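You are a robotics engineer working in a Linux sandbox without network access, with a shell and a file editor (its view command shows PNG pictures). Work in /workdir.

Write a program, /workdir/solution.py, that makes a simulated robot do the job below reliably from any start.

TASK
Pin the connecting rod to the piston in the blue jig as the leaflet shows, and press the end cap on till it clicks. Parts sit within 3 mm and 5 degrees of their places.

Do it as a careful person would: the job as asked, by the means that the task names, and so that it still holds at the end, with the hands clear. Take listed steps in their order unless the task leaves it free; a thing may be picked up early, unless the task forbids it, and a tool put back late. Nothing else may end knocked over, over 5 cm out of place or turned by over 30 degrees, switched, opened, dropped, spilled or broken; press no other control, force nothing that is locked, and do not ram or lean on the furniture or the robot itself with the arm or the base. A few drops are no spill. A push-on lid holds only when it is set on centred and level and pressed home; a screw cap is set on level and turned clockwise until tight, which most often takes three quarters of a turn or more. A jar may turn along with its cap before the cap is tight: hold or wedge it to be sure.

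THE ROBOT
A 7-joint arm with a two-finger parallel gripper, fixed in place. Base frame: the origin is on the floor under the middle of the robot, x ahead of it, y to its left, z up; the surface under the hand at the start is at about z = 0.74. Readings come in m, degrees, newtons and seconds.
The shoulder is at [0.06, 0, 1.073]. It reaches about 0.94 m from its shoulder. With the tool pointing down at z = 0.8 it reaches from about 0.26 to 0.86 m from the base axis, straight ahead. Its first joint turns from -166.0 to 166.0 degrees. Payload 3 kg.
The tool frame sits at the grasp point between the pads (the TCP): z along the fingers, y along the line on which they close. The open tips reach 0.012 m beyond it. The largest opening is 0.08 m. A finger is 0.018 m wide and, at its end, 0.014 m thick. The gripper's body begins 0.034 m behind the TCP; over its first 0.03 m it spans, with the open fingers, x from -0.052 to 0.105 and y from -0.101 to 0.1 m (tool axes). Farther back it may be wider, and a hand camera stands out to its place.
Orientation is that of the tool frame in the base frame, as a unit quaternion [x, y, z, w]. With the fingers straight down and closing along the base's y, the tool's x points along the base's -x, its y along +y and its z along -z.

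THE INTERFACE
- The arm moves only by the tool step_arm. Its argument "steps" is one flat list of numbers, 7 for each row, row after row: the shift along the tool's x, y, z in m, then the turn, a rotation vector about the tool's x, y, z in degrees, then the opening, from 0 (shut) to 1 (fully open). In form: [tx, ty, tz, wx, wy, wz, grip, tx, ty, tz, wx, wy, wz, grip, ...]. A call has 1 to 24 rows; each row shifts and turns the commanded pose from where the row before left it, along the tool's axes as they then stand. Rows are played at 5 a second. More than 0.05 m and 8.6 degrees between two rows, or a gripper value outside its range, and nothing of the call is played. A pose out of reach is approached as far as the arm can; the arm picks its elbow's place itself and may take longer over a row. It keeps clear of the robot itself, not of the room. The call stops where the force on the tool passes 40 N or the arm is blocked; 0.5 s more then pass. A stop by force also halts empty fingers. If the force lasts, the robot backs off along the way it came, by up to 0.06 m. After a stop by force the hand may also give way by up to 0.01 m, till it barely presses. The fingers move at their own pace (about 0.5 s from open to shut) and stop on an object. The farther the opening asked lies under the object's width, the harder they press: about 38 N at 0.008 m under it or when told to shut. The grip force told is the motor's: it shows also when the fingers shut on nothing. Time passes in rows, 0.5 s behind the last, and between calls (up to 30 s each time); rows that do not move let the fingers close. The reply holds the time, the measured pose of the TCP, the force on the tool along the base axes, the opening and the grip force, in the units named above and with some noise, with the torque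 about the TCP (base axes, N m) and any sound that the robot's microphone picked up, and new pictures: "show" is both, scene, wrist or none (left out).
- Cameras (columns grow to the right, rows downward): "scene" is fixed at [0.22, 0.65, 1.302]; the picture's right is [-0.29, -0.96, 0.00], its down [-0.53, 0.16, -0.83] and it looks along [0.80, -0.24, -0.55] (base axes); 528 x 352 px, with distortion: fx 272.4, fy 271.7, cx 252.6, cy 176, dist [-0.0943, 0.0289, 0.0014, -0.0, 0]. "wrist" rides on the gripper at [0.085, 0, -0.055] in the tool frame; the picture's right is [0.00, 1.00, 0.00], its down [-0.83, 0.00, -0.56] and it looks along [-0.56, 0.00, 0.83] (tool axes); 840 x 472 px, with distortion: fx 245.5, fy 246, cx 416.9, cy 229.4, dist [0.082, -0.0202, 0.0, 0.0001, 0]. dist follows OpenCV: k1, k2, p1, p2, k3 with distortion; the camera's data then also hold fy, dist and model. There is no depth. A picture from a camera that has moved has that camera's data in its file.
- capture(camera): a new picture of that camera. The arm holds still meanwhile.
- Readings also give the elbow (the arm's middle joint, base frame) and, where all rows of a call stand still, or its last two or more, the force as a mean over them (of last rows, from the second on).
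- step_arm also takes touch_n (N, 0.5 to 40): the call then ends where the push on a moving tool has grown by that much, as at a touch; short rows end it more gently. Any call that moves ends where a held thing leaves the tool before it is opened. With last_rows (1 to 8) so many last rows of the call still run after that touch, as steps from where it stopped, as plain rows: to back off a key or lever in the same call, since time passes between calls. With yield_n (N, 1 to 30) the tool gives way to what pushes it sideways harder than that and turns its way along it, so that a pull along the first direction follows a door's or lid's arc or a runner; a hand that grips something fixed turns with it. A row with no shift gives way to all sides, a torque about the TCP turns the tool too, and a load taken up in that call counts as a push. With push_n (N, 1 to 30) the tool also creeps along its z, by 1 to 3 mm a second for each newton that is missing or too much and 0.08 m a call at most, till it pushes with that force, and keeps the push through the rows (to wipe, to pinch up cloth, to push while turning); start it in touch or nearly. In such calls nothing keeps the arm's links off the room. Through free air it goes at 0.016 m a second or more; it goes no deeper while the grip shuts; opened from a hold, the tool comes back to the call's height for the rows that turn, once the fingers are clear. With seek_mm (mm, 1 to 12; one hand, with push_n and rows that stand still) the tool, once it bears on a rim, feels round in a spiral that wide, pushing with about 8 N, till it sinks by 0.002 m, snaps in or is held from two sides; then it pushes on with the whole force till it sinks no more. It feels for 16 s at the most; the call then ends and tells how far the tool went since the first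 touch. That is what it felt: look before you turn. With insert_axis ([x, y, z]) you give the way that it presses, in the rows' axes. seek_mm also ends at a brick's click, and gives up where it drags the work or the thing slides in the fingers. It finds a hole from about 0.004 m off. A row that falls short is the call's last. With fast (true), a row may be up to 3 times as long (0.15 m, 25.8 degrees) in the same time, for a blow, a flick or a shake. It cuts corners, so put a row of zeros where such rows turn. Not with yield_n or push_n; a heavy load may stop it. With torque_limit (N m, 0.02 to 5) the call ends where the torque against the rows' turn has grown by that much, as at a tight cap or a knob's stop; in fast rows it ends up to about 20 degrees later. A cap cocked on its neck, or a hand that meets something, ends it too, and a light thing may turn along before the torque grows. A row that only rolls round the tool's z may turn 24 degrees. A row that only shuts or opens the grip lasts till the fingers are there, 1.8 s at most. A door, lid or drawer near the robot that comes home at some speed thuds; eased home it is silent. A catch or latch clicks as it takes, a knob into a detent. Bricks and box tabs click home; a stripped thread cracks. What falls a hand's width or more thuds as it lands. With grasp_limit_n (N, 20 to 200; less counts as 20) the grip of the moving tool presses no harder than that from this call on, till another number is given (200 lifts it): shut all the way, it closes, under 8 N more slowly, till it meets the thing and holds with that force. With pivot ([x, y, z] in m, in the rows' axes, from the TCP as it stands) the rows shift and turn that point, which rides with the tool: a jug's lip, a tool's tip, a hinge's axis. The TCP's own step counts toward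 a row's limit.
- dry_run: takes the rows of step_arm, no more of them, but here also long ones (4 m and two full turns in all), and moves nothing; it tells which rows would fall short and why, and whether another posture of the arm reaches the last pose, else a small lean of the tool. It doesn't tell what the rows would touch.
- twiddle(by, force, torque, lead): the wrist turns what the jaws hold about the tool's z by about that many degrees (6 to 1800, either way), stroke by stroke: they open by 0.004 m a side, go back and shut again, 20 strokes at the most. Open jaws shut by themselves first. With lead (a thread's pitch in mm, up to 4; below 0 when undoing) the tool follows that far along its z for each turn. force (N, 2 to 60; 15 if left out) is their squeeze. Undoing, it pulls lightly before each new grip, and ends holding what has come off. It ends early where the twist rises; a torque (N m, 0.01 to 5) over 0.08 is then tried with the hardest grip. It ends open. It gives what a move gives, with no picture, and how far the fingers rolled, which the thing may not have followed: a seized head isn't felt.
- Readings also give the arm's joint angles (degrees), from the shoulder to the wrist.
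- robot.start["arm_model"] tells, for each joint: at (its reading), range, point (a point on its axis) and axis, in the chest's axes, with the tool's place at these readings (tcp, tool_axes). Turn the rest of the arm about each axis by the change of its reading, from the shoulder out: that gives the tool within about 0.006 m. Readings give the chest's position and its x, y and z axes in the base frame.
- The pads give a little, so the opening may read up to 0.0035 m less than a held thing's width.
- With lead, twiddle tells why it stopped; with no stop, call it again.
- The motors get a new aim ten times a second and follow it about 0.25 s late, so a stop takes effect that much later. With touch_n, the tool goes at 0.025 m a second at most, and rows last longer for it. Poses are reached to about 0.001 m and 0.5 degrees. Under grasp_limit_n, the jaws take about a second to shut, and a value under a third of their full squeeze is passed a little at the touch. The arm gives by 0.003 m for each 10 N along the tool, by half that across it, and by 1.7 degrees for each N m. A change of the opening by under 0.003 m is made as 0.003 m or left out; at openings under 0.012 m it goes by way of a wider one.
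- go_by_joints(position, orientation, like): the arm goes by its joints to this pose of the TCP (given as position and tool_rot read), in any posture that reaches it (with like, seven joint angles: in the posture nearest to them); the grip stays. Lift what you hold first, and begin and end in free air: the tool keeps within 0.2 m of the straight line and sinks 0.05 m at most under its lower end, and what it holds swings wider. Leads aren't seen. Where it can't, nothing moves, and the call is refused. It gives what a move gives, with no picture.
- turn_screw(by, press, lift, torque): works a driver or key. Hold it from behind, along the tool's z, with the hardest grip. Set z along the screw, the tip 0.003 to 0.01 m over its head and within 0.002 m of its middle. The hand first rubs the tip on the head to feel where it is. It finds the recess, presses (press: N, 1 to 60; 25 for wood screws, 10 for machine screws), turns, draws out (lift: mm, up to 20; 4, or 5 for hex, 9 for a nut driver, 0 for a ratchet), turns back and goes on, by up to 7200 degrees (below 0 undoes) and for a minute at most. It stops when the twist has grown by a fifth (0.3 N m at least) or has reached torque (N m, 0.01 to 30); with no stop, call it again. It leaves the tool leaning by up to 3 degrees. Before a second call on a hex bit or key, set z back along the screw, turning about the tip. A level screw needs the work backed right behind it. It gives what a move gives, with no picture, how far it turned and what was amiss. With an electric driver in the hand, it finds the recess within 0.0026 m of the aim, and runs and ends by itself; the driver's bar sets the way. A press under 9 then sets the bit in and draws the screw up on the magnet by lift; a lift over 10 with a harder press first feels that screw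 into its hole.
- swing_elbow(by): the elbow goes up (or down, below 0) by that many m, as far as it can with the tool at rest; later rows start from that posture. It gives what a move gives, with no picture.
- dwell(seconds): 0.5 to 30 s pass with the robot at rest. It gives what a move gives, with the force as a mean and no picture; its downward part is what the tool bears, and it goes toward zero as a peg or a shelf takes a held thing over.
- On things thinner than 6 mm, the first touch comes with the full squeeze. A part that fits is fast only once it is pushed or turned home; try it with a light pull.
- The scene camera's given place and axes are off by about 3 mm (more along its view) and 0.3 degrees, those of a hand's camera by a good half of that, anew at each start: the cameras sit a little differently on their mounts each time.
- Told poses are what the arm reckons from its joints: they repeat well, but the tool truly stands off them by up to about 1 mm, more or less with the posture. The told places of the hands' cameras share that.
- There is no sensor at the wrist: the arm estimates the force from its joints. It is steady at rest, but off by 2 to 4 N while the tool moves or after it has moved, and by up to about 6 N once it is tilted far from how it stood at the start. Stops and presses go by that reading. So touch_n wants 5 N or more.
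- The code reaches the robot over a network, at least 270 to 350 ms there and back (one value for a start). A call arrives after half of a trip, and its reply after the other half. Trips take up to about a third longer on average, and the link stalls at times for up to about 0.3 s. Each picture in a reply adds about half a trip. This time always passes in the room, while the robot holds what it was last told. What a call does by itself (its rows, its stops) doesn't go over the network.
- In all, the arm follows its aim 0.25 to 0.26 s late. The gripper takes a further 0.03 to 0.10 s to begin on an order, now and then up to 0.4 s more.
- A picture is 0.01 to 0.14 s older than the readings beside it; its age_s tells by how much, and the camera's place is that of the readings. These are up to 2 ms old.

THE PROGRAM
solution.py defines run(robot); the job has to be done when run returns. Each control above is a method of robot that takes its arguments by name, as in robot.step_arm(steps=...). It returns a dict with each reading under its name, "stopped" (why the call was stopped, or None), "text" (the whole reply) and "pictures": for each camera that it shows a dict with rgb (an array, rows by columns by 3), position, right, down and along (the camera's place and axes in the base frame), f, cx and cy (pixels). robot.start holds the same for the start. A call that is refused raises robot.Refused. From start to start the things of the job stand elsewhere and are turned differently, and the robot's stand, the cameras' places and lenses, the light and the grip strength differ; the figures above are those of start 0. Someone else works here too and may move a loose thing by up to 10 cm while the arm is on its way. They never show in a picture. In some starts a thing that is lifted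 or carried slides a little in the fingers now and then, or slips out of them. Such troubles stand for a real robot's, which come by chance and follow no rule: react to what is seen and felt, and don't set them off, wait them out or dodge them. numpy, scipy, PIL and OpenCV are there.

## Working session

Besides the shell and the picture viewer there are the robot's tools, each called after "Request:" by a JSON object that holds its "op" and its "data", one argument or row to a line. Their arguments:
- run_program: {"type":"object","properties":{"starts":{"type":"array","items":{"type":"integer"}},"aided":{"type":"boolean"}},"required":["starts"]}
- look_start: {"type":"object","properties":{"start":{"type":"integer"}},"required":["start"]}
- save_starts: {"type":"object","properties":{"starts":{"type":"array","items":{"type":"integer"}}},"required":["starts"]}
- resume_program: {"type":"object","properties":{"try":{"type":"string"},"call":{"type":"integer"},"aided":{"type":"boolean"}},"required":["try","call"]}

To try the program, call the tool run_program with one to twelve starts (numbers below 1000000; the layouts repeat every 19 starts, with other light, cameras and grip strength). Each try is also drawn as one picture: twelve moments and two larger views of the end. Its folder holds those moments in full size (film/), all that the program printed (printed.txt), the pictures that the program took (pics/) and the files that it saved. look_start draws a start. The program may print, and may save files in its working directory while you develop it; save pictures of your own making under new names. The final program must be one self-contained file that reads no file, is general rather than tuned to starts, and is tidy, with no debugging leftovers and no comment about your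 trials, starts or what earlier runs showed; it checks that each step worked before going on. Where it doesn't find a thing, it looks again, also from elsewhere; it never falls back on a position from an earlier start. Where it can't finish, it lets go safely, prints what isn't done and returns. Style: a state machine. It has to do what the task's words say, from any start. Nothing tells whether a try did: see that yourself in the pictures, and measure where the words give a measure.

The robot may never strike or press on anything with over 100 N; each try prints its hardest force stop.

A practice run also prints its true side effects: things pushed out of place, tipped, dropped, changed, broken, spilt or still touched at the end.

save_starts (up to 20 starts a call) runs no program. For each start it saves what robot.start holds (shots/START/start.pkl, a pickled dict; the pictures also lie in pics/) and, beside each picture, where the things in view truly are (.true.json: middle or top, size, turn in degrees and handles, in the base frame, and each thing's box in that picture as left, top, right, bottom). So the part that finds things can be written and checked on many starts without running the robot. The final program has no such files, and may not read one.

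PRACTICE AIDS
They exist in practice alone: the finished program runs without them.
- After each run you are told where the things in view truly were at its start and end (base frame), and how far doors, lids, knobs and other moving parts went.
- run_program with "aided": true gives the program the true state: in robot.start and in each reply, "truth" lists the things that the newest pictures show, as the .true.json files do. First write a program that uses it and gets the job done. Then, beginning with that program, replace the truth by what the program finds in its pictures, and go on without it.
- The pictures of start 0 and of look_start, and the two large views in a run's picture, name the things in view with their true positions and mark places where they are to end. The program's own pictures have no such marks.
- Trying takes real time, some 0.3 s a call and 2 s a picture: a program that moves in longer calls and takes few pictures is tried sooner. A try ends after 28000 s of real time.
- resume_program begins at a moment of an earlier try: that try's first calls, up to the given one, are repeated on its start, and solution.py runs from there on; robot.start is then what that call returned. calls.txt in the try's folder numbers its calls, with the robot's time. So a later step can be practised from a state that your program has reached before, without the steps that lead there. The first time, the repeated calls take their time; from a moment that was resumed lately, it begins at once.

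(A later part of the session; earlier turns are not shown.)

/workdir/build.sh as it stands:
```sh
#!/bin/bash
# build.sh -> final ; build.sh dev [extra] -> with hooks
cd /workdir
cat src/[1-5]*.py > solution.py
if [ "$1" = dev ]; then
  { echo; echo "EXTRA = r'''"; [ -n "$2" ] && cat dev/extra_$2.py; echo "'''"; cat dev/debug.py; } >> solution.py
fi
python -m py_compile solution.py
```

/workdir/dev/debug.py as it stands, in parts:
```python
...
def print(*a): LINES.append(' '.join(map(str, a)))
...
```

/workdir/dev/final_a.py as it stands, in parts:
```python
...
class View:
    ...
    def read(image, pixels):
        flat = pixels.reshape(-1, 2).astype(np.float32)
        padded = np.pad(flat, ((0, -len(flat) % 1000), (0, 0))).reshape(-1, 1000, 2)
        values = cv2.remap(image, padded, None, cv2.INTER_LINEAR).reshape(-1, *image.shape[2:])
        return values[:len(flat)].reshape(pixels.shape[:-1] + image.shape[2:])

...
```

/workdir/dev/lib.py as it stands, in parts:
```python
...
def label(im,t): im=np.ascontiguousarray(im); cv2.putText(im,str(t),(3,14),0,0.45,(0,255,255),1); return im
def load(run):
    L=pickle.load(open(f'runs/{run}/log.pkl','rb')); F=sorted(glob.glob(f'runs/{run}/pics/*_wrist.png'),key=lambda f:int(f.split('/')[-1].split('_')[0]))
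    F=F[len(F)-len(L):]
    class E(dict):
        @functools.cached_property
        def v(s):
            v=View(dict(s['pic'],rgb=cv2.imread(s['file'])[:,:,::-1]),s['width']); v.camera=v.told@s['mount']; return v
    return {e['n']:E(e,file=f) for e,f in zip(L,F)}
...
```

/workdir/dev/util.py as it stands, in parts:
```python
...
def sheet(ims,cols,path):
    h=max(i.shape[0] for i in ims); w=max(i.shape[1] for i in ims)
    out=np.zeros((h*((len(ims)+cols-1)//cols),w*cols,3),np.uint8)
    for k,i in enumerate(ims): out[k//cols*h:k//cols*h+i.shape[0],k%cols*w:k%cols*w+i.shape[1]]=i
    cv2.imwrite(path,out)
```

```bash
cd /workdir && cat src/35_find.py; cut -c1-200 runs/043_start392603/calls.txt | sed -n '225,262p'
```

```text
# ---------------------------------------------------------------- finding things

GREEN, BLUE, BRASS, BROWN, METAL, STEEL, BRIGHT = range(7)


def grid(frame, half_x, half_y, cell):
    xs, ys = np.meshgrid(np.arange(-half_x, half_x, cell), np.arange(-half_y, half_y, cell))
    return apply(frame, np.dstack([xs, ys, np.zeros_like(xs)]))


def jig_candidates(views, bench_z):
    """Poses of blue plates with a pale middle that lie on green, the likeliest first."""
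    cell = 5 * MM
    points = grid(pose((0, 0, bench_z + 12 * MM)), 1.05, 1.05, cell)
    maps = []
    for view in views:
        pixels = view.project(points)
        blue, green, bright, metal = (view.colour(pixels, which) * view.read(view.open, pixels)
                                      for which in (BLUE, GREEN, BRIGHT, METAL))
        maps.append([blue, green, bright * metal])
    scores, yaws = [], range(0, 180, 6)
    for yaw in yaws:
        u, v, _ = np.abs(grid(turn(Z, -yaw), 32.5 * cell, 32.5 * cell, cell) / MM).transpose(2, 0, 1)
        plate, middle, round_it = (u < 117) & (v < 50), (u < 95) & (v < 25), (u < 145) & (v < 80)
        kernels = [np.float32(k / k.sum()) for k in (plate & ~middle, round_it & ~plate, middle)]
        scores.append(sum(np.prod([cv2.filter2D(m, -1, k) for m, k in zip(trio, kernels)], axis=0) for trio in maps))
    scores = np.array(scores)
    return [pose(points[at] - 12 * MM * Z) @ turn(Z, yaws[scores[:, at[0], at[1]].argmax()])
            for at in peaks(scores.max(axis=0), 0.08, 20, 3)]


def peaks(scores, least, apart, count):
    scores, found = scores.astype(np.float32), []
    while len(found) < count and scores.max() > least:
        row, column = np.unravel_index(scores.argmax(), scores.shape)
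        found.append((row, column))
        cv2.circle(scores, (int(column), int(row)), apart, 0.0, -1)
    return found


def fit_jig(views, rough):
    starts = [rough @ shift_mm(x, y) @ turn(Z, yaw) for yaw in (0, 180) for x in (-8, 8) for y in (-6, 6)]
    return best_fit(views, JIG, starts, usual=RESTING, reaches=(14, 10, 7, 5, 3, 2))


def find_leaflet(views, facing):
    """The leaflet stands behind the jig: pale inside its lower edge, with bench green round it."""
    ys, slope = np.linspace(-195, 195, 14), np.array([134, 0, 264]) / 296
    inside = [d * slope + (0, y, 0) for y in ys for d in (5, 20)]
    inside += [d * slope + (0, y, 0) for y in (-205, 205, -190, 190) for d in (15, 40, 65, 90)]
    outside = [(-d, y, 0) for y in ys for d in (8, 25)]
    outside += [(-10, y, 0) for y in (-230, 230)] + [d * slope + (0, y, 0) for y in (-222, 222) for d in (5, 20, 35)]
    points = np.array(inside + outside) * MM
    wanted = np.r_[np.zeros(len(inside)), np.ones(len(outside))]

    def best(frames):
        placed = np.array([apply(frame, points) for frame in frames])
        score = 0
        for view in views:
            pixels = view.project(placed)
            right = 1 - 2 * np.abs(view.colour(pixels, GREEN) - wanted)
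            score = score + np.c_[(right * view.read(view.open, pixels)).sum(1), view.read(view.open, pixels).sum(1)]
        merit = score[:, 0] / (score[:, 1] + 40)
        return frames[merit.argmax()], merit.max()

    frame, _ = best([facing @ shift_mm(x, y) @ turn(Z, yaw)
                     for x in range(80, 400, 12) for y in range(-400, 400, 20) for yaw in range(-24, 25, 4)])
    return best([frame @ shift_mm(x, y) @ turn(Z, yaw)
                 for x in range(-16, 17, 2) for y in range(-30, 31, 3) for yaw in range(-4, 5)])


def resting(shape, attitude):
    """The attitude raised so that the shape just touches the plane z = 0."""
    return moved(attitude, -apply(attitude, shape.vertices)[:, 2].min() * Z)


def rests(shape, attitudes, yaws):
    return [turn(Z, yaw) @ resting(shape, attitude) for attitude in attitudes for yaw in yaws]


UPRIGHT = np.eye(4)
PISTON_LYING = turn(Y, -9.7)
ALL_ROUND, HALF_ROUND = range(0, 360, 12), range(0, 180, 12)
RESTS = {
    'piston': rests(PISTON, [PISTON_LYING, turn(Y, -28), turn(Y, 12), turn(Y, 28)]
                    + [turn(X, roll) for roll in (40, 65, 90, 115, 140)], ALL_ROUND)
    + rests(PISTON, [turn(Y, 90), turn(Y, -90)], HALF_ROUND),
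    'rod': rests(ROD, [shift_mm(-x) for x in (0, 29, 58, 88)] + [turn(Y, 5.5) @ turn(X, 90)], range(0, 360, 6)),
    'pin': rests(PIN, [UPRIGHT], [0]) + rests(PIN, [turn(Y, 90)], HALF_ROUND),
    'cap': rests(CAP, [UPRIGHT, turn(Y, 180)], [0]) + rests(CAP, [turn(Y, 49), turn(Y, 90)], range(0, 360, 20)),
}
ASKEW = {
    'piston': [turn(Z, yaw) @ shift_mm(z=27) @ turn(Y, pitch) @ turn(X, roll) @ shift_mm(-5)
               for yaw in range(0, 360, 15) for pitch in range(-45, 46, 15) for roll in range(0, 180, 20)],
    'rod': [turn(Z, yaw) @ shift_mm(z=8) @ turn(Y, pitch) @ shift_mm(-x)
            for yaw in range(0, 360, 8) for x, pitch in ((0, 20), (0, -20), (44, 18), (44, -18), (88, -20))]
    + [turn(Z, yaw) @ shift_mm(z=19) @ turn(Y, pitch) @ turn(X, roll)
       for yaw in range(0, 360, 8) for pitch in (-22, -8, 5, 16, 28) for roll in (45, 90, 135)],
    'pin': rests(PIN, [turn(Y, 65), turn(Y, 35)], range(0, 360, 20)),
    'cap': rests(CAP, [turn(Y, 25), turn(Y, 150)], range(0, 360, 30)),
}
COLOUR = {'piston': METAL, 'rod': BROWN, 'pin': METAL, 'cap': BRASS}
USUAL_COLOUR_SHARE = {'piston': 0.8, 'rod': 0.5, 'pin': 0.25, 'cap': 0.7}
SPAN = {'piston': 0.018, 'rod': 0.015, 'pin': 0.006, 'cap': 0.006}
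BLOBS_MM = {'piston': [(24, 26)], 'rod': [(20, 14)], 'pin': [(7, 34), (7, 10)], 'cap': [(8, 8), (8, 36)]}
JIG_FITTINGS = Shape([corners / MM for corners in JIG.corners[1:]]
                     + [turned([(6, 12), (6, 13)], x, y, 12) for x in (-106.6, 106.6) for y in (-39, 39)],
                     spacing_mm=50)


def spots(views, name, bench, area, count=4):
    """Places on the bench where the views show an unexplained blob of the part's colour and size."""
    cell, found = 2 * MM, []
    masks = []
    for view in views:
        mask = view.open.copy()
        for other, place in bench.places.items():
            if other != name and (name != 'cap' or other in ('leaflet', 'rod')):
                mask *= 1 - view.cover(JIG_FITTINGS if other == 'jig' else SHAPES[other], place, 2)
        masks.append(mask)
    for radius, height in BLOBS_MM[name]:
        points = grid(moved(area[0], height * MM * Z), *area[1:], cell)
        colour, seen = 0, 0
        for view, mask in zip(views, masks):
            pixels = view.project(points)
            weight = view.read(mask, pixels) * np.minimum(1, (0.4 / np.linalg.norm(points - view.eye, axis=2)) ** 4)
            colour, seen = colour + weight * view.colour(pixels, COLOUR[name]), seen + weight
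        half = round(1.8 * radius * MM / cell)
        reach = np.linalg.norm(grid(UPRIGHT, half + 0.5, half + 0.5, 1.0)[..., :2] + 0.5, axis=2) * cell / MM / radius
        inside, around = (cv2.filter2D(colour, -1, kernel / kernel.sum())
                          / (cv2.filter2D(seen, -1, kernel / kernel.sum()) + 0.15)
                          for kernel in (reach < 1, (reach > 1.3) & (reach < 1.8)))
        scores = inside - around
        found += [(scores[at], points[at] - height * MM * Z) for at in peaks(scores, 0.12, 2 * half, count)]
    return [point for _, point in sorted(found, key=lambda item: -item[0])[:count]]


def guesses(views, name, spot, span, attitudes):
    """The ways of lying near a spot, each with how well its edges and colour suit the views; the best first."""
    shape = SHAPES[name]
    step = 3 * MM if name in ('piston', 'rod') else 2 * MM
    shifts = grid(UPRIGHT, span + step / 2, span + step / 2, step).reshape(-1, 3)
    middles = [corners.mean(axis=0) for corners in shape.corners]
    inner = np.vstack([0.8 * c[::1 + len(c) // 14] + 0.2 * m for c, m in zip(shape.corners, middles)])
    ranked = []
    for rest in attitudes:
        frame, edges, length, colour, seen = moved(rest, spot), 0, 0, 0, 0
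        for view in views:
            eye = apply(inverse(frame), view.eye)
            index = np.flatnonzero(shape.facing(eye))[::2]
            index = index[~shape.hides(shape.points[index], eye)]
            points = apply(frame, shape.points[index])
            pixels = view.project(points)
            along = view.project(points + shape.lengths[index, None] * shape.tangents[index] @ frame[:3, :3].T) - pixels
            bins = np.round(np.arctan2(along[:, 0], -along[:, 1]) * 8 / np.pi).astype(int) % 8
            slide = (view.project(frame[:3, 3] + shifts) - view.project(frame[:3, 3]))[:, None]
            u, v = np.clip(pixels + slide, 0, view.size - 1).round().astype(int).transpose(2, 0, 1)
            weight = np.linalg.norm(along, axis=1) * view.read(view.open, pixels + slide)
            spread = max(1, round(0.45 * step * view.focal[0] / np.linalg.norm(view.eye - spot)))
            edges = edges + (view.edge_maps(spread)[bins, v, u] / 255 * weight).sum(axis=1)
            length = length + weight.sum(axis=1)
            pixels = view.project(apply(frame, inner)) + slide
            colour = colour + (view.colour(pixels, COLOUR[name]) * view.read(view.open, pixels)).sum(axis=1)
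            seen = seen + view.read(view.open, pixels).sum(axis=1)
        standing_pin = name == 'pin' and abs(rest[2, 2]) > 0.9
        score = edges / (length + 20) + 0.5 * (0.6 if standing_pin else colour / (seen + 3))
        ranked.append((score.max(), moved(frame, shifts[score.argmax()])))
    return sorted(ranked, key=lambda item: -item[0])


def best_views(views, point, count):
    """The nearest views that show a point."""
    around = point + 0.012 * np.array([X, -X, Y, -Y, Z, -Z])
    showing = [view for view in views if view.shows(around) > 0.6]
    return sorted(showing, key=lambda view: np.linalg.norm(view.eye - point))[:count]


def colour_shares(views, name, place, colour):
    """The shares of a colour inside a part's outline and just outside it."""
    totals = np.zeros((2, 2))
    for view in views:
        inside = view.cover(SHAPES[name], place)
        around = cv2.dilate(inside, np.ones((9, 9), np.uint8)) - inside
        totals += [(cv2.sumElems(mask * view.colours[colour])[0] / 255, cv2.sumElems(mask)[0])
                   for mask in (inside * view.open, around * view.open)]
    return totals[:, 0] / (totals[:, 1] + 1)


NEAR_MISSES = {
    'piston': [shift_mm(x) for x in (-4, 4)] + [turn(X, roll) for roll in range(18, 180, 18)]
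    + [turn(axis, degrees) for axis in (Y, Z) for degrees in (-8, 8)]
    + [shift_mm(10) @ turn(Z, 180) @ turn(Y, pitch) for pitch in (-18, 0, 18)],
    'rod': [shift_mm(x, 0, z) for x, z in ((-4, 0), (4, 0), (0, -3), (0, 3))]
    + [turn(Y, -6), turn(Y, 6), turn(X, -12), turn(X, 12)]
    + [shift_mm(x) @ turn(Z, yaw) @ shift_mm(-x) for x in (0, 88) for yaw in (-3.5, 3.5)],
    'pin': [shift_mm(y=-2), shift_mm(y=2), shift_mm(z=-3), shift_mm(z=3), turn(X, -8), turn(X, 8)],
    'cap': [shift_mm(z=-2), shift_mm(z=2)],
}
Sighting = collections.namedtuple('Sighting', 'place quality score merit')


def sight(views, name, start, usual, bench):
    """Fits a part. Its score ranks rival poses; its merit tells how far the part is there at all.

    The highlights on a fallen pin pass for edges, so its outline by colour is fitted as well.
    """
    shape, others = SHAPES[name], bench.others(name)
    outlines = [view.outlines(METAL) for view in views if name == 'pin' and abs(start[2, 2]) < 0.9]
    place, quality = fit(views + outlines, shape, start, usual, others=others)
    plain = agreement([Match(view, shape, place, 2.0, others) for view in views]) if outlines else 0.0
    inside, around = colour_shares(views, name, place, COLOUR[name])
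    hollow = ('piston',) if name == 'rod' else ()
    sunk_mm = max(0.0, -1 - bench.room(shape, place, (name, *hollow), berth=0) / MM)
    probes = apply(place, shape.probes[::3])
    in_sight = max(min(1.0, view.shows(probes) / 0.7, view.sees(probes, others).mean() / 0.4) for view in views)
    merit = max(quality + 0.5 * max(0.0, inside - around - 0.5), 2 * plain - 0.68)
    merit *= in_sight * min(1.0, inside / USUAL_COLOUR_SHARE[name])
    return Sighting(place, quality, quality + 0.6 * (inside - around) - 0.03 * sunk_mm, merit * (sunk_mm < 4))


def polish(views, name, frames, bench):
    """The best fit from these poses, and from the poses that are easily taken for it."""
    def sighting(start):
        square = name in ('pin', 'cap') and not 0.05 < abs(start[2, 2]) < 0.99
        return sight(views, name, start, SQUARE if square else FREE, bench)

    def best_of(starts):
        return max(map(sighting, starts), key=lambda item: item.score)

    best = best_of(frames)
    for _ in range(3):
        other = best_of([best.place @ miss for miss in NEAR_MISSES[name]])
        if other.score < best.score + 0.02:
            break
        best = other
    if name == 'cap':
        # A cap on its head has an upright cap's outline and the stem's edges besides.
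        best = max(best, sighting(best.place @ shift_mm(z=4.3) @ turn(X, 180)),
                   key=lambda item: item.quality * (1.25 if item.place[2, 2] < -0.7 else 1))
    return best


def recognise(views, name, spot, span, bench):
    """The best matches for a part that rests near a spot, or leans on something there."""
    views = best_views(views, spot + 0.02 * Z, 3)
    crowded = bench.apart(spot[None], name)[0] < np.abs(SHAPES[name].vertices).max() + span
    return [polish(views, name, [frame for _, frame in guesses(views, name, spot, span, attitudes)[:6]], bench)
            for attitudes in [RESTS[name], ASKEW[name]][:1 + crowded] if views]


def perch(name, point, bench):
    """Where a part would come to rest under a point."""
    return bench.support(point, BLOBS_MM[name][0][0] * MM, name)


def recognise_again(views, name, expected, bench):
    """Sightings of a part at and round the pose in which it is expected."""
    found = [polish(views, name, [expected], bench)] if views else []
    for spot in np.unique([bench.below(expected[:3, 3]), perch(name, expected[:3, 3], bench)], axis=0):
        found += recognise(views, name, spot, 0.012, bench)
    return found


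def recognise_perched(views, name, bench):
    """The best matches for a part that has fallen onto the jig or the nest."""
    span, radius = SPAN[name] + 2 * MM, BLOBS_MM[name][0][0] * MM
    ball = radius * (Z + 0.55 * np.array(box(*[(-1, 0, 1)] * 3)))
    colour, count = {'piston': (STEEL, 2), 'rod': (BROWN, 12), 'pin': (METAL, 200), 'cap': (BRASS, 6)}[name]

    def tint(spot):
        near = best_views(views, spot + radius * Z, 4)
        return sum(view.colour(view.project(spot + ball), colour).mean() for view in near) / (len(near) + 0.5)

    points = [point for fixture in ('jig', 'nest') for point in grid(
        bench.places[fixture], *SHAPES[fixture].high[:2] + span / 2, min(2 * span, 0.016)).reshape(-1, 3)]
    points += [place[:3, 3] for other, place in bench.places.items() if other != name and SHAPES[other].bore]
    ranked, attitudes = [], RESTS[name] + ASKEW[name]
    for spot in sorted((perch(name, point, bench) for point in points), key=tint)[-count:]:
        near = best_views(views, spot + radius * Z, 3)
        if tint(spot) > 0.15:
            ranked += [(*guess, near) for guess in guesses(near, name, spot, span, attitudes)[:max(2, 24 // count)]]
    clear = (item for item in sorted(ranked, key=lambda item: -item[0])
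             if bench.room(SHAPES[name], item[1], (name, 'piston'), berth=0) > -10 * MM)
    return [polish(near, name, [frame], bench) for _, frame, near in itertools.islice(clear, 12)]


def leads(views, name, bench, fallen=False):
    """Sightings of a part anywhere in the views, the likeliest first."""
    sightings = recognise_perched(views, name, bench) if fallen else []
    for spot in spots(views, name, bench, (bench.facing, 0.4, 0.55)):
        sightings += recognise(views, name, spot, SPAN[name], bench)
    found = sorted((item for item in sightings if item.merit > 0.25), key=lambda item: -item.merit)
    return [item for rank, item in enumerate(found) if item.merit > 0.6 * found[0].merit
            and all(gap(item.place, other.place) > 0.015 for other in found[:rank])]


def measure_held(view, name, holds):
    """The pose of a part in the hand, given its earlier ones. It counts as slid only if the picture shows that."""
    shape, tool = SHAPES[name], view.tool
    twisting, depth_mm = (2.0, 2.5) if name in ('piston', 'rod') else (0.5, 0.6)
    still, quality = best_fit([view], shape, [tool @ hold for hold in holds], axes=tool,
                              usual=freedom((0.7, 0.4, 0.5), (twisting, 2, twisting)))
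    slides = [*itertools.product((0,), (0, -10, 10, -22, 22), (0, 2.5, 5, 8)), (-3, 0, 0), (3, 0, 0)]
    if quality < 0.45:
        slides += itertools.product(range(-12, 13, 6), range(-72, 73, 12), (0, 5, 10))
    starts = [raised(tool @ shift_mm(x) @ turn(Y, pitch) @ holds[-1], -drop) for x, pitch, drop in slides]
    slid, rival = best_fit([view], shape, starts, axes=tool @ turn(Y, -52),
                           usual=freedom((2.5, 0.4, depth_mm), (twisting, 8, twisting)))
    apart_px = view.project(apply(slid, shape.probes)) - view.project(apply(still, shape.probes))
    if rival > max(quality + 0.1, 0.5) and np.linalg.norm(apart_px, axis=1).mean() > 2:
        return inverse(tool) @ slid, rival
    return inverse(tool) @ still, quality


def rim_steps(view, frame, radius_mm):
    """The step in brightness outward across a circle, from -1 to 1, for each small shift and all round it."""
    shifts = grid(UPRIGHT, 0.95 * MM, 0.95 * MM, 0.15 * MM).reshape(-1, 1, 3)
    inner, outer = (view.read(view.light, view.project(apply(frame, shifts + np.c_[ring, np.zeros(len(ring))] * MM)))
                    for ring in (circle(radius_mm - 0.3, 36), circle(radius_mm + 0.3, 36)))
    return np.clip((outer - inner) / 0.2, -1, 1)


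def circlip_sign(view, piston):
    """Above 0 if the mouth on the piston's z side shows the circlip's two rims, below 0 if the open chamfer's."""
    def rim(radius_mm, height_mm):
        return np.abs(rim_steps(view, piston @ shift_mm(z=height_mm), radius_mm)).mean(axis=1)

    circlip = rim(7.2, 20.6) + rim(5.7, 20.5) - rim(6.45, 20.5) - rim(8.25, 21.1)
    chamfer = rim(7.2, 19.9) + rim(8.25, 21.1) - rim(6.2, 20.5) - rim(9.2, 21.1)
    return circlip.max() - chamfer.max()


def pin_end(views, piston):
    """The height in mm over the piston's axis at which the pin's dark hole shows best, and how well."""
    def merit(height_mm):
        frame = piston @ shift_mm(z=height_mm)
        return np.mean([rim_steps(view, frame, 3.9).mean(axis=1) for view in views], axis=0).max()

    heights = np.arange(12, 54, 0.5)
    merits = np.array([merit(height) for height in heights])
    return heights[merits > merits.max() - 0.03].mean(), merits.max()
225 518.9 s step_arm
226 519.3 s capture
227 522.6 s step_arm
228 525.4 s go_by_joints
229 527.8 s step_arm
230 528.2 s capture
231 529.8 s step_arm
232 530.1 s capture
233 538.7 s step_arm
234 539.0 s capture
235 540.4 s dry_run
236 546.3 s step_arm
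237 550.9 s step_arm
238 552.3 s step_arm
239 552.7 s capture
240 555.7 s step_arm
241 556.9 s step_arm
242 557.2 s capture
243 559.1 s step_arm
244 560.9 s step_arm
245 561.2 s capture
246 563.7 s step_arm
247 564.0 s capture
248 567.5 s step_arm
249 568.9 s step_arm
250 570.1 s step_arm
251 571.3 s step_arm
252 572.8 s step_arm
253 574.8 s step_arm
254 576.4 s step_arm
255 581.7 s step_arm
256 582.0 s capture
257 583.6 s step_arm
258 584.0 s capture
259 586.3 s step_arm
260 586.6 s capture
261 588.2 s step_arm
262 588.6 s capture
```

```bash
cd /workdir && ls runs/043_start281502; grep -n "seek\|stopped" runs/043_start281502/calls.txt | cut -c1-260 | head -60; head -5 runs/043_start281502/calls.txt | cut -c1-300
```

```text
calls.txt
film
film.png
pics
printed.txt
solution.py
1 4.6 s step_arm
2 4.9 s capture
3 7.8 s step_arm
4 8.1 s capture
5 10.4 s step_arm
```

```bash
cd /workdir && ls runs/043_start281502/pics | grep png | tr '\n' ' '; awk '{printf "%s:%s:%s ", $1,$2,substr($4,1,2)}' runs/043_start281502/calls.txt | cut -c1-7000
```

```text
000_scene.png 000_wrist.png 002_wrist.png 005_wrist.png 007_wrist.png 010_wrist.png 012_wrist.png 015_wrist.png 017_wrist.png 020_wrist.png 022_wrist.png 025_wrist.png 027_wrist.png 030_wrist.png 032_wrist.png 035_wrist.png 041_wrist.png 045_wrist.png 048_wrist.png 052_wrist.png 063_wrist.png 065_wrist.png 068_wrist.png 070_wrist.png 073_wrist.png 081_wrist.png 084_wrist.png 088_wrist.png 091_wrist.png 099_wrist.png 101_wrist.png 103_wrist.png 106_wrist.png 108_wrist.png 114_wrist.png 118_wrist.png 121_wrist.png 125_wrist.png 127_wrist.png 129_wrist.png 142_wrist.png 144_wrist.png 146_wrist.png 149_wrist.png 153_wrist.png 156_wrist.png 160_wrist.png 162_wrist.png 164_wrist.png 176_wrist.png 178_wrist.png 180_wrist.png 182_wrist.png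 184_wrist.png 187_wrist.png 191_wrist.png 194_wrist.png 198_wrist.png 200_wrist.png 212_wrist.png 214_wrist.png 216_wrist.png 219_wrist.png 223_wrist.png 226_wrist.png 229_wrist.png 236_wrist.png 238_wrist.png 240_wrist.png 242_wrist.png 245_wrist.png 247_wrist.png 252_wrist.png 255_wrist.png 258_wrist.png 261_wrist.png 263_wrist.png 265_wrist.png 276_wrist.png 278_wrist.png 280_wrist.png 282_wrist.png 284_wrist.png 286_wrist.png 290_wrist.png 294_wrist.png 297_wrist.png 299_wrist.png 301_wrist.png 303_wrist.png 305_wrist.png 307_wrist.png 314_wrist.png 323_wrist.png 325_wrist.png 327_wrist.png 329_wrist.png 334_wrist.png 337_wrist.png 340_wrist.png 342_wrist.png 344_wrist.png 346_wrist.png 348_wrist.png 355_wrist.png 364_wrist.png 366_wrist.png 368_wrist.png 371_wrist.png 375_wrist.png 378_wrist.png 381_wrist.png 383_wrist.png 385_wrist.png 387_wrist.png 394_wrist.png 401_wrist.png 403_wrist.png 405_wrist.png 407_wrist.png 412_wrist.png 415_wrist.png 418_wrist.png 420_wrist.png 422_wrist.png 424_wrist.png 426_wrist.png 432_wrist.png 440_wrist.png 442_wrist.png 444_wrist.png 446_wrist.png 448_wrist.png 450_wrist.png 456_wrist.png 459_wrist.png 463_wrist.png 465_wrist.png 467_wrist.png 469_wrist.png 481_wrist.png 483_wrist.png 485_wrist.png 487_wrist.png 491_wrist.png 494_wrist.png 497_wrist.png 499_wrist.png 501_wrist.png 503_wrist.png 505_wrist.png 507_wrist.png 509_wrist.png 516_wrist.png 518_wrist.png 520_wrist.png 522_wrist.png 526_wrist.png 529_wrist.png 532_wrist.png 534_wrist.png 536_wrist.png 538_wrist.png 545_wrist.png 547_wrist.png 554_wrist.png 556_wrist.png 1:4.6:st 2:4.9:ca 3:7.8:st 4:8.1:ca 5:10.4:st 6:10.8:ca 7:13.2:st 8:13.4:ca 9:15.9:st 10:16.2:ca 11:18.6:st 12:18.9:ca 13:21.2:st 14:21.6:ca 15:26.8:st 16:27.1:ca 17:31.3:st 18:31.6:ca 19:34.2:st 20:34.5:ca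 21:38.9:st 22:39.2:ca 23:72.3:st 24:72.6:ca 25:76.1:st 26:76.4:ca 27:84.0:st 28:84.2:ca 29:85.9:dr 30:86.2:dr 31:91.0:st 32:92.4:st 33:92.7:ca 34:95.7:st 35:97.1:st 36:97.4:ca 37:99.3:st 38:101.1:st 39:101.4:ca 40:108.0:st 41:109.0:st 42:109.3:ca 43:110.9:st 44:114.2:st 45:115.6:st 46:117.6:st 47:119.2:st 48:124.0:st 49:126.1:go 50:128.4:st 51:128.8:ca 52:130.4:st 53:130.7:ca 54:133.2:st 55:133.5:ca 56:135.1:st 57:135.4:ca 58:140.1:st 59:140.4:ca 60:141.1:dr 61:141.4:dr 62:141.7:dr 63:147.5:st 64:149.1:st 65:150.5:st 66:150.8:ca 67:153.8:st 68:155.0:st 69:155.3:ca 70:157.1:st 71:158.9:st 72:159.2:ca 73:165.5:st 74:165.8:ca 75:168.8:st 76:170.1:st 77:171.7:st 78:173.5:st 79:175.3:st 80:178.5:st 81:178.8:ca 82:180.4:st 83:180.7:ca 84:182.9:st 85:183.2:ca 86:187.5:st 87:187.8:ca 88:189.3:st 89:189.6:ca 90:197.3:dr 91:197.7:dr 92:203.4:st 93:205.0:st 94:205.3:ca 95:208.3:st 96:209.7:st 97:210.0:ca 98:211.8:st 99:213.7:st 100:213.9:ca 101:220.2:st 102:222.4:st 103:222.7:ca 104:227.3:st 105:227.6:ca 106:230.1:st 107:230.4:ca 108:232.7:st 109:234.1:st 110:235.8:st 111:237.0:st 112:238.6:st 113:243.6:st 114:245.6:st 115:247.6:st 116:249.6:st 117:252.6:st 118:252.9:ca 119:254.7:st 120:254.9:ca 121:257.8:st 122:258.2:ca 123:259.8:st 124:260.0:ca 125:263.8:dr 126:267.0:st 127:268.6:st 128:268.9:ca 129:271.9:st 130:273.3:st 131:273.6:ca 132:275.4:st 133:277.2:st 134:277.5:ca 135:281.4:st 136:281.7:ca 137:284.1:st 138:284.4:ca 139:288.0:st 140:289.5:st 141:291.0:st 142:292.8:st 143:296.0:st 144:297.6:st 145:299.4:st 146:301.2:st 147:305.5:st 148:305.8:ca 149:307.4:st 150:307.6:ca 151:310.5:st 152:310.8:ca 153:312.4:st 154:312.7:ca 155:321.2:st 156:321.5:ca 157:323.2:st 158:323.5:ca 159:329.1:dr 160:333.9:st 161:335.5:st 162:335.8:ca 163:338.8:st 164:340.2:st 165:340.4:ca 166:342.2:st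 167:344.0:st 168:344.3:ca 169:348.7:st 170:349.0:ca 171:350.6:st 172:353.7:st 173:355.1:st 174:356.5:st 175:358.1:st 176:360.1:st 177:361.9:st 178:367.3:st 179:369.7:go 180:371.9:st 181:372.2:ca 182:373.8:st 183:374.1:ca 184:377.2:st 185:377.5:ca 186:379.1:st 187:379.4:ca 188:383.2:dr 189:386.2:st 190:387.8:st 191:388.1:ca 192:391.1:st 193:392.6:st 194:392.9:ca 195:394.6:st 196:396.5:st 197:396.8:ca 198:400.1:st 199:401.5:st 200:403.3:st 201:405.1:st 202:408.3:st 203:408.6:ca 204:410.2:st 205:410.5:ca 206:413.0:st 207:413.3:ca 208:415.9:st 209:416.2:ca 210:431.3:st 211:431.6:ca 212:433.6:st 213:433.9:ca 214:438.9:dr 215:439.3:dr 216:442.9:st 217:444.5:st 218:444.8:ca 219:447.8:st 220:449.0:st 221:449.3:ca 222:451.1:st 223:452.9:st 224:453.2:ca 225:456.3:st 226:456.6:ca 227:459.0:st 228:459.3:ca 229:461.7:st 230:462.0:ca 231:465.6:st 232:467.2:st 233:468.8:st 234:470.6:st 235:473.9:st 236:475.5:st 237:477.3:st 238:479.1:st 239:483.3:st 240:483.6:ca 241:485.2:st 242:485.5:ca 243:488.6:st 244:488.9:ca 245:490.6:st 246:490.9:ca 247:496.9:st 248:497.2:ca 249:498.8:st 250:499.1:ca 251:502.8:dr 252:506.0:st 253:507.6:st 254:507.9:ca 255:510.9:st 256:512.3:st 257:512.6:ca 258:514.4:st 259:516.2:st 260:516.5:ca 261:520.4:st 262:520.7:ca 263:523.1:st 264:523.4:ca 265:525.7:st 266:526.0:ca 267:528.4:st 268:528.7:ca 269:531.0:st 270:531.3:ca 271:534.6:st 272:536.2:st 273:537.7:st 274:539.5:st 275:543.0:st 276:543.3:ca 277:545.0:st 278:548.1:st 279:549.5:st 280:550.9:st 281:552.3:st 282:554.3:st 283:556.1:st 284:560.4:st 285:560.6:ca 286:562.2:st 287:562.5:ca 288:565.5:st 289:565.8:ca 290:567.4:st 291:567.7:ca 292:571.5:dr 293:574.5:st 294:576.1:st 295:576.5:ca 296:579.5:st 297:580.7:st 298:581.0:ca 299:582.8:st 300:584.6:st 301:584.9:ca 302:589.3:st 303:589.6:ca 304:592.0:st 305:592.3:ca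 306:594.7:st 307:595.0:ca 308:597.4:st 309:597.7:ca 310:601.4:st 311:602.9:st 312:604.4:st 313:606.2:st 314:609.9:st 315:610.2:ca 316:611.7:st 317:615.0:st 318:616.4:st 319:617.7:st 320:619.3:st 321:621.3:st 322:623.1:st 323:627.4:st 324:627.7:ca 325:629.3:st 326:629.6:ca 327:632.8:st 328:633.1:ca 329:634.7:st 330:635.0:ca 331:638.6:dr 332:641.6:st 333:643.2:st 334:643.5:ca 335:646.5:st 336:647.9:st 337:648.2:ca 338:650.1:st 339:651.9:st 340:652.1:ca 341:656.4:st 342:656.7:ca 343:659.1:st 344:659.4:ca 345:661.8:st 346:662.1:ca 347:665.7:st 348:667.2:st 349:668.7:st 350:670.5:st 351:674.2:st 352:674.5:ca 353:676.1:st 354:679.4:st 355:681.0:st 356:683.0:st 357:684.8:st 358:689.0:st 359:689.3:ca 360:690.9:st 361:691.2:ca 362:694.5:st 363:694.8:ca 364:696.4:st 365:696.6:ca 366:700.5:dr 367:703.5:st 368:705.1:st 369:705.4:ca 370:708.4:st 371:709.6:st 372:709.9:ca 373:711.7:st 374:713.5:st 375:713.8:ca 376:718.3:st 377:718.6:ca 378:721.0:st 379:721.3:ca 380:723.7:st 381:724.0:ca 382:726.5:st 383:726.8:ca 384:730.4:st 385:732.1:st 386:733.7:st 387:735.5:st 388:739.0:st 389:739.3:ca 390:740.9:st 391:744.2:st 392:746.0:st 393:748.0:st 394:749.8:st 395:754.0:st 396:754.3:ca 397:755.9:st 398:756.2:ca 399:758.6:st 400:758.9:ca 401:760.5:st 402:760.8:ca 403:762.9:st 404:763.2:ca 405:764.8:st 406:765.1:ca 407:779.1:dr 408:779.4:dr 409:783.5:st 410:785.1:st 411:785.4:ca 412:788.4:st 413:789.8:st 414:790.1:ca 415:791.9:st 416:794.9:st 417:796.7:st 418:797.0:ca 419:798.7:st 420:799.0:ca 421:801.4:st 422:801.7:ca 423:804.1:st 424:804.4:ca 425:806.8:st 426:808.4:st 427:810.4:st 428:811.6:st 429:813.2:st 430:818.2:st 431:820.0:st 432:822.0:st 433:823.8:st 434:828.0:st 435:828.3:ca 436:829.9:st 437:830.2:ca 438:833.0:st 439:833.3:ca 440:834.9:st 441:835.2:ca 442:839.2:dr 443:842.4:st 444:844.2:st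 445:844.5:ca 446:847.5:st 447:848.7:st 448:849.0:ca 449:850.8:st 450:852.6:st 451:852.9:ca 452:856.9:st 453:857.2:ca 454:859.6:st 455:859.9:ca 456:862.3:st 457:862.6:ca 458:865.0:st 459:865.3:ca 460:867.7:st 461:868.0:ca 462:870.5:st 463:870.8:ca 464:874.3:st 465:876.0:st 466:878.0:st 467:879.8:st 468:882.8:st 469:883.1:ca 470:884.7:st 471:885.0:ca 472:887.9:st 473:888.2:ca 474:891.8:st 475:892.1:ca 476:894.8:dr 477:899.1:st 478:900.7:st 479:901.0:ca 480:904.0:st 481:905.4:st 482:905.7:ca 483:907.7:st 484:909.5:st 485:909.8:ca 486:913.9:st 487:914.2:ca 488:916.6:st 489:916.9:ca 490:919.3:st 491:919.6:ca 492:921.3:st 493:922.9:st 494:924.9:st 495:926.5:st 496:929.5:st 497:929.8:ca 498:931.4:st 499:931.7:ca 500:933.8:st 501:936.9:st 502:942.2:st 503:944.2:st 504:946.0:st 505:949.0:st 506:949.3:ca 507:951.0:st 508:951.3:ca 509:953.3:st 
```

```bash
cd /workdir && ./build.sh dev r && cat > dev/x.py <<'E'
exec(open('dev/lib.py').read())
ims=[]
for n in (106,108,127,129,142,144,465,467):
    im=cv2.imread(f'runs/043_start281502/pics/{n:03d}_wrist.png')
    ims.append(label(cv2.resize(im[60:400,220:620],None,fx=1.0,fy=1.0,interpolation=cv2.INTER_CUBIC),n))
sheet(ims,4,'pics/a.png')
E
python dev/x.py
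```

```text
(no output)
```

Request:
{"op": "resume_program", "data": {
  "try": "043_start281502",
  "call": 116,
  "aided": true
}}

```text
start 281502: the program ran to its end; ended at 1101 s after 463 calls; force stops 0; side effects: none; picture: runs/044_start281502/film.png
truly, at the start (base frame, m): piston middle [0.712, 0.178, 0.765], turned 36.0 degrees; connecting rod middle [0.686, 0.006, 0.748], turned 100.0 degrees; piston pin middle [0.485, 0.083, 0.758], turned 137.0 degrees; end cap middle [0.498, 0.195, 0.745], turned -30.0 degrees
truly, at the end (base frame, m): piston middle [0.586, 0.185, 0.78], turned -90.0 degrees; connecting rod middle [0.585, 0.132, 0.779], turned -90.0 degrees; end cap middle [0.586, 0.18, 0.802], turned -111.0 degrees; leaflet middle [0.86, 0.179, 0.873], turned -91.0 degrees
survey insert_pin recover set_aside recover insert_pin recover set_aside insert_pin recover set_aside insert_pin recover set_aside recover set_aside recover set_aside insert_pin recover set_aside insert_pin recover set_aside insert_pin recover set_aside recover lay_rod slide_rod set_aside insert_pin set_cap press_cap
peak MB 374 cpu 140
insert_pin: the pin does not go in
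set_aside: SLIP
insert_pin: the pin does not go in
insert_pin: the pin does not go in
insert_pin: the pin does not go in
set_aside: SLIP
set_aside: SLIP
insert_pin: the pin does not go in
insert_pin: the pin does not go in
insert_pin: the pin does not go in
set_aside: SLIP
Done: the rod is pinned to the piston and the end cap is home.
```

View /workdir/pics/a.png

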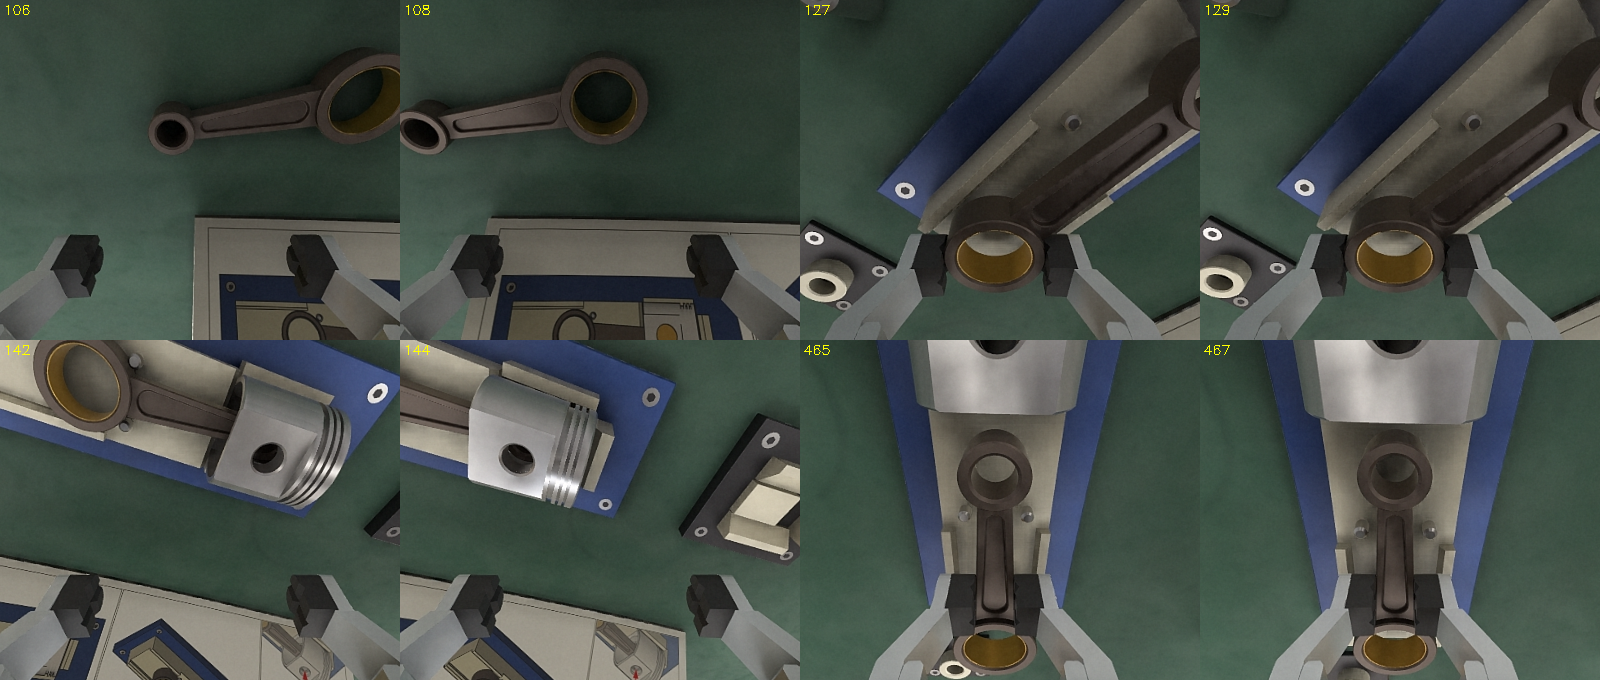

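```bash
cd /workdir && grep -n "off seat\|short\|seek\|does not\|^\[check_rod\|^\[insert\|^\[lay_rod\|^\[slide" runs/044_start281502/trace.txt | sed 's/  */ /g' | cut -c1-230 | head -70; python - <<'E'
exec(open('dev/lib.py').read())
L=load('044_start281502')
last=None
for n,e in L.items():
    if e['state'].startswith(('check_rod','check_pin')):
        t=e['truth']; s=(t['piston']['centre'],t['piston']['yaw'] if 'yaw' in t['piston'] else t['piston'].get('turn'),t['connecting rod']['centre'],t['connecting rod'].get('yaw',t['connecting rod'].get('turn')))
        if s!=last: print(n,e['state'],s)
        last=s
print(t['connecting rod'])
E
```

```text
7:[check_rod:pin] #22 t=289.1
9: off seat [ 0.12 0.22 0.2 0.48 -0.61 0.74] -> locate
20:[insert_pin:pin] #40 t=347.3
27: short 3.13
28:insert_pin: the pin does not go in
33:set_aside: a move was cut short (stopped in row 12: the held thing left the tool; the commanded pose is now the measured one)
36:[check_rod:pin] #52 t=371.1
38: off seat [ 0.23 0.12 0.38 0.24 -0.83 0.47] -> locate
53:[insert_pin:pin] #74 t=406.3
61: short 4.64
62:insert_pin: the pin does not go in
71: short 2.75
73:[check_rod:pin] #93 t=440.0
75: off seat [ 0.05 0.23 0.26 0.15 -0.71 0.41] -> locate
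86:[insert_pin:pin] #111 t=469.1
93: short 2.91
94:insert_pin: the pin does not go in
101: short 0.48
103:[check_rod:pin] #126 t=499.5
105: off seat [-0.11 0.1 0.13 0.26 -0.51 0.68] -> locate
116:[insert_pin:pin] #144 t=527.2
124: short 3.08
125:insert_pin: the pin does not go in
130:set_aside: a move was cut short (stopped in row 9: the held thing left the tool; the commanded pose is now the measured one)
133:[check_rod:pin] #158 t=553.4
135: off seat [ 0.13 0.14 0.31 0.4 -0.67 0.58] -> locate
154:set_aside: a move was cut short (stopped in row 12: the held thing left the tool; the commanded pose is now the measured one)
157:[check_rod:pin] #185 t=603.8
159: off seat [-0. 0.16 0.53 0.5 -0.55 0.61] -> locate
175: short 0.87
177:[check_rod:pin] #210 t=652.4
180: off seat [ 0.11 0.33 0. 0.11 -0.67 0.37] -> locate
191:[insert_pin:pin] #230 t=686.3
201: short 3.0
202:insert_pin: the pin does not go in
209: short 1.07
211:[check_rod:pin] #251 t=724.1
213: off seat [ 0.13 0.28 0.28 0.56 -0.57 0.33] -> locate
224:[insert_pin:pin] #269 t=751.5
233: short 3.06
234:insert_pin: the pin does not go in
243: short 1.57
245:[check_rod:pin] #290 t=789.7
247: off seat [-0.16 0.06 -0.02 0.44 -0.42 0.62] -> locate
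258:[insert_pin:pin] #308 t=818.2
265: short 3.06
266:insert_pin: the pin does not go in
271:set_aside: a move was cut short (stopped in row 12: the held thing left the tool; the commanded pose is now the measured one)
274:[check_rod:pin] #320 t=842.8
276: off seat [-0.19 0.01 -0.04 0.61 -0.42 2.65] -> check_piston
279: off seat [ 0.37 -0.65 0.5 -0.25 -0.46 0.67] -> locate
291:[lay_rod:rod] #344 t=887.8
298: short 1.08
299:[slide_rod:rod] #353 t=900.8
301: short -1.13
302:[check_rod:rod] #361 t=917.6
304: off seat [-0.01 0.1 0.19 1.26 -0.06 -0.12] -> locate
325: short 1.07
327:[check_rod:pin] #390 t=975.6
330: off seat [ 0.08 0.12 0.24 0.78 -0.51 0.11] -> locate
341:[insert_pin:pin] #410 t=1009.9
346: short -3.79
350: off seat [ 0. 0. -0.85 0. 0. 0. ] -> locate
368: short -1.09
373: off seat [-0.06 -0.17 1.08 -0.89 0.8 0.32] -> press_cap
380: off seat [ 0.04 -0.11 -0.04 -0.25 0.74 -0.07] -> finish
24 check_rod:pin ([0.585, 0.185, 0.78], -89.0, [0.583, 0.132, 0.779], -87.0)
128 check_rod:pin ([0.585, 0.185, 0.78], -90.0, [0.583, 0.132, 0.779], -87.0)
160 check_rod:pin ([0.586, 0.185, 0.78], -89.0, [0.583, 0.132, 0.779], -87.0)
363 check_rod:rod ([0.586, 0.185, 0.78], -90.0, [0.585, 0.132, 0.779], -90.0)
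{'name': 'connecting rod', 'centre': [0.585, 0.132, 0.779], 'size': [0.12, 0.04, 0.016], 'yaw': -90.0, 'tilt': 0, 'foot_top_z': [0.771, 0.788]}
```

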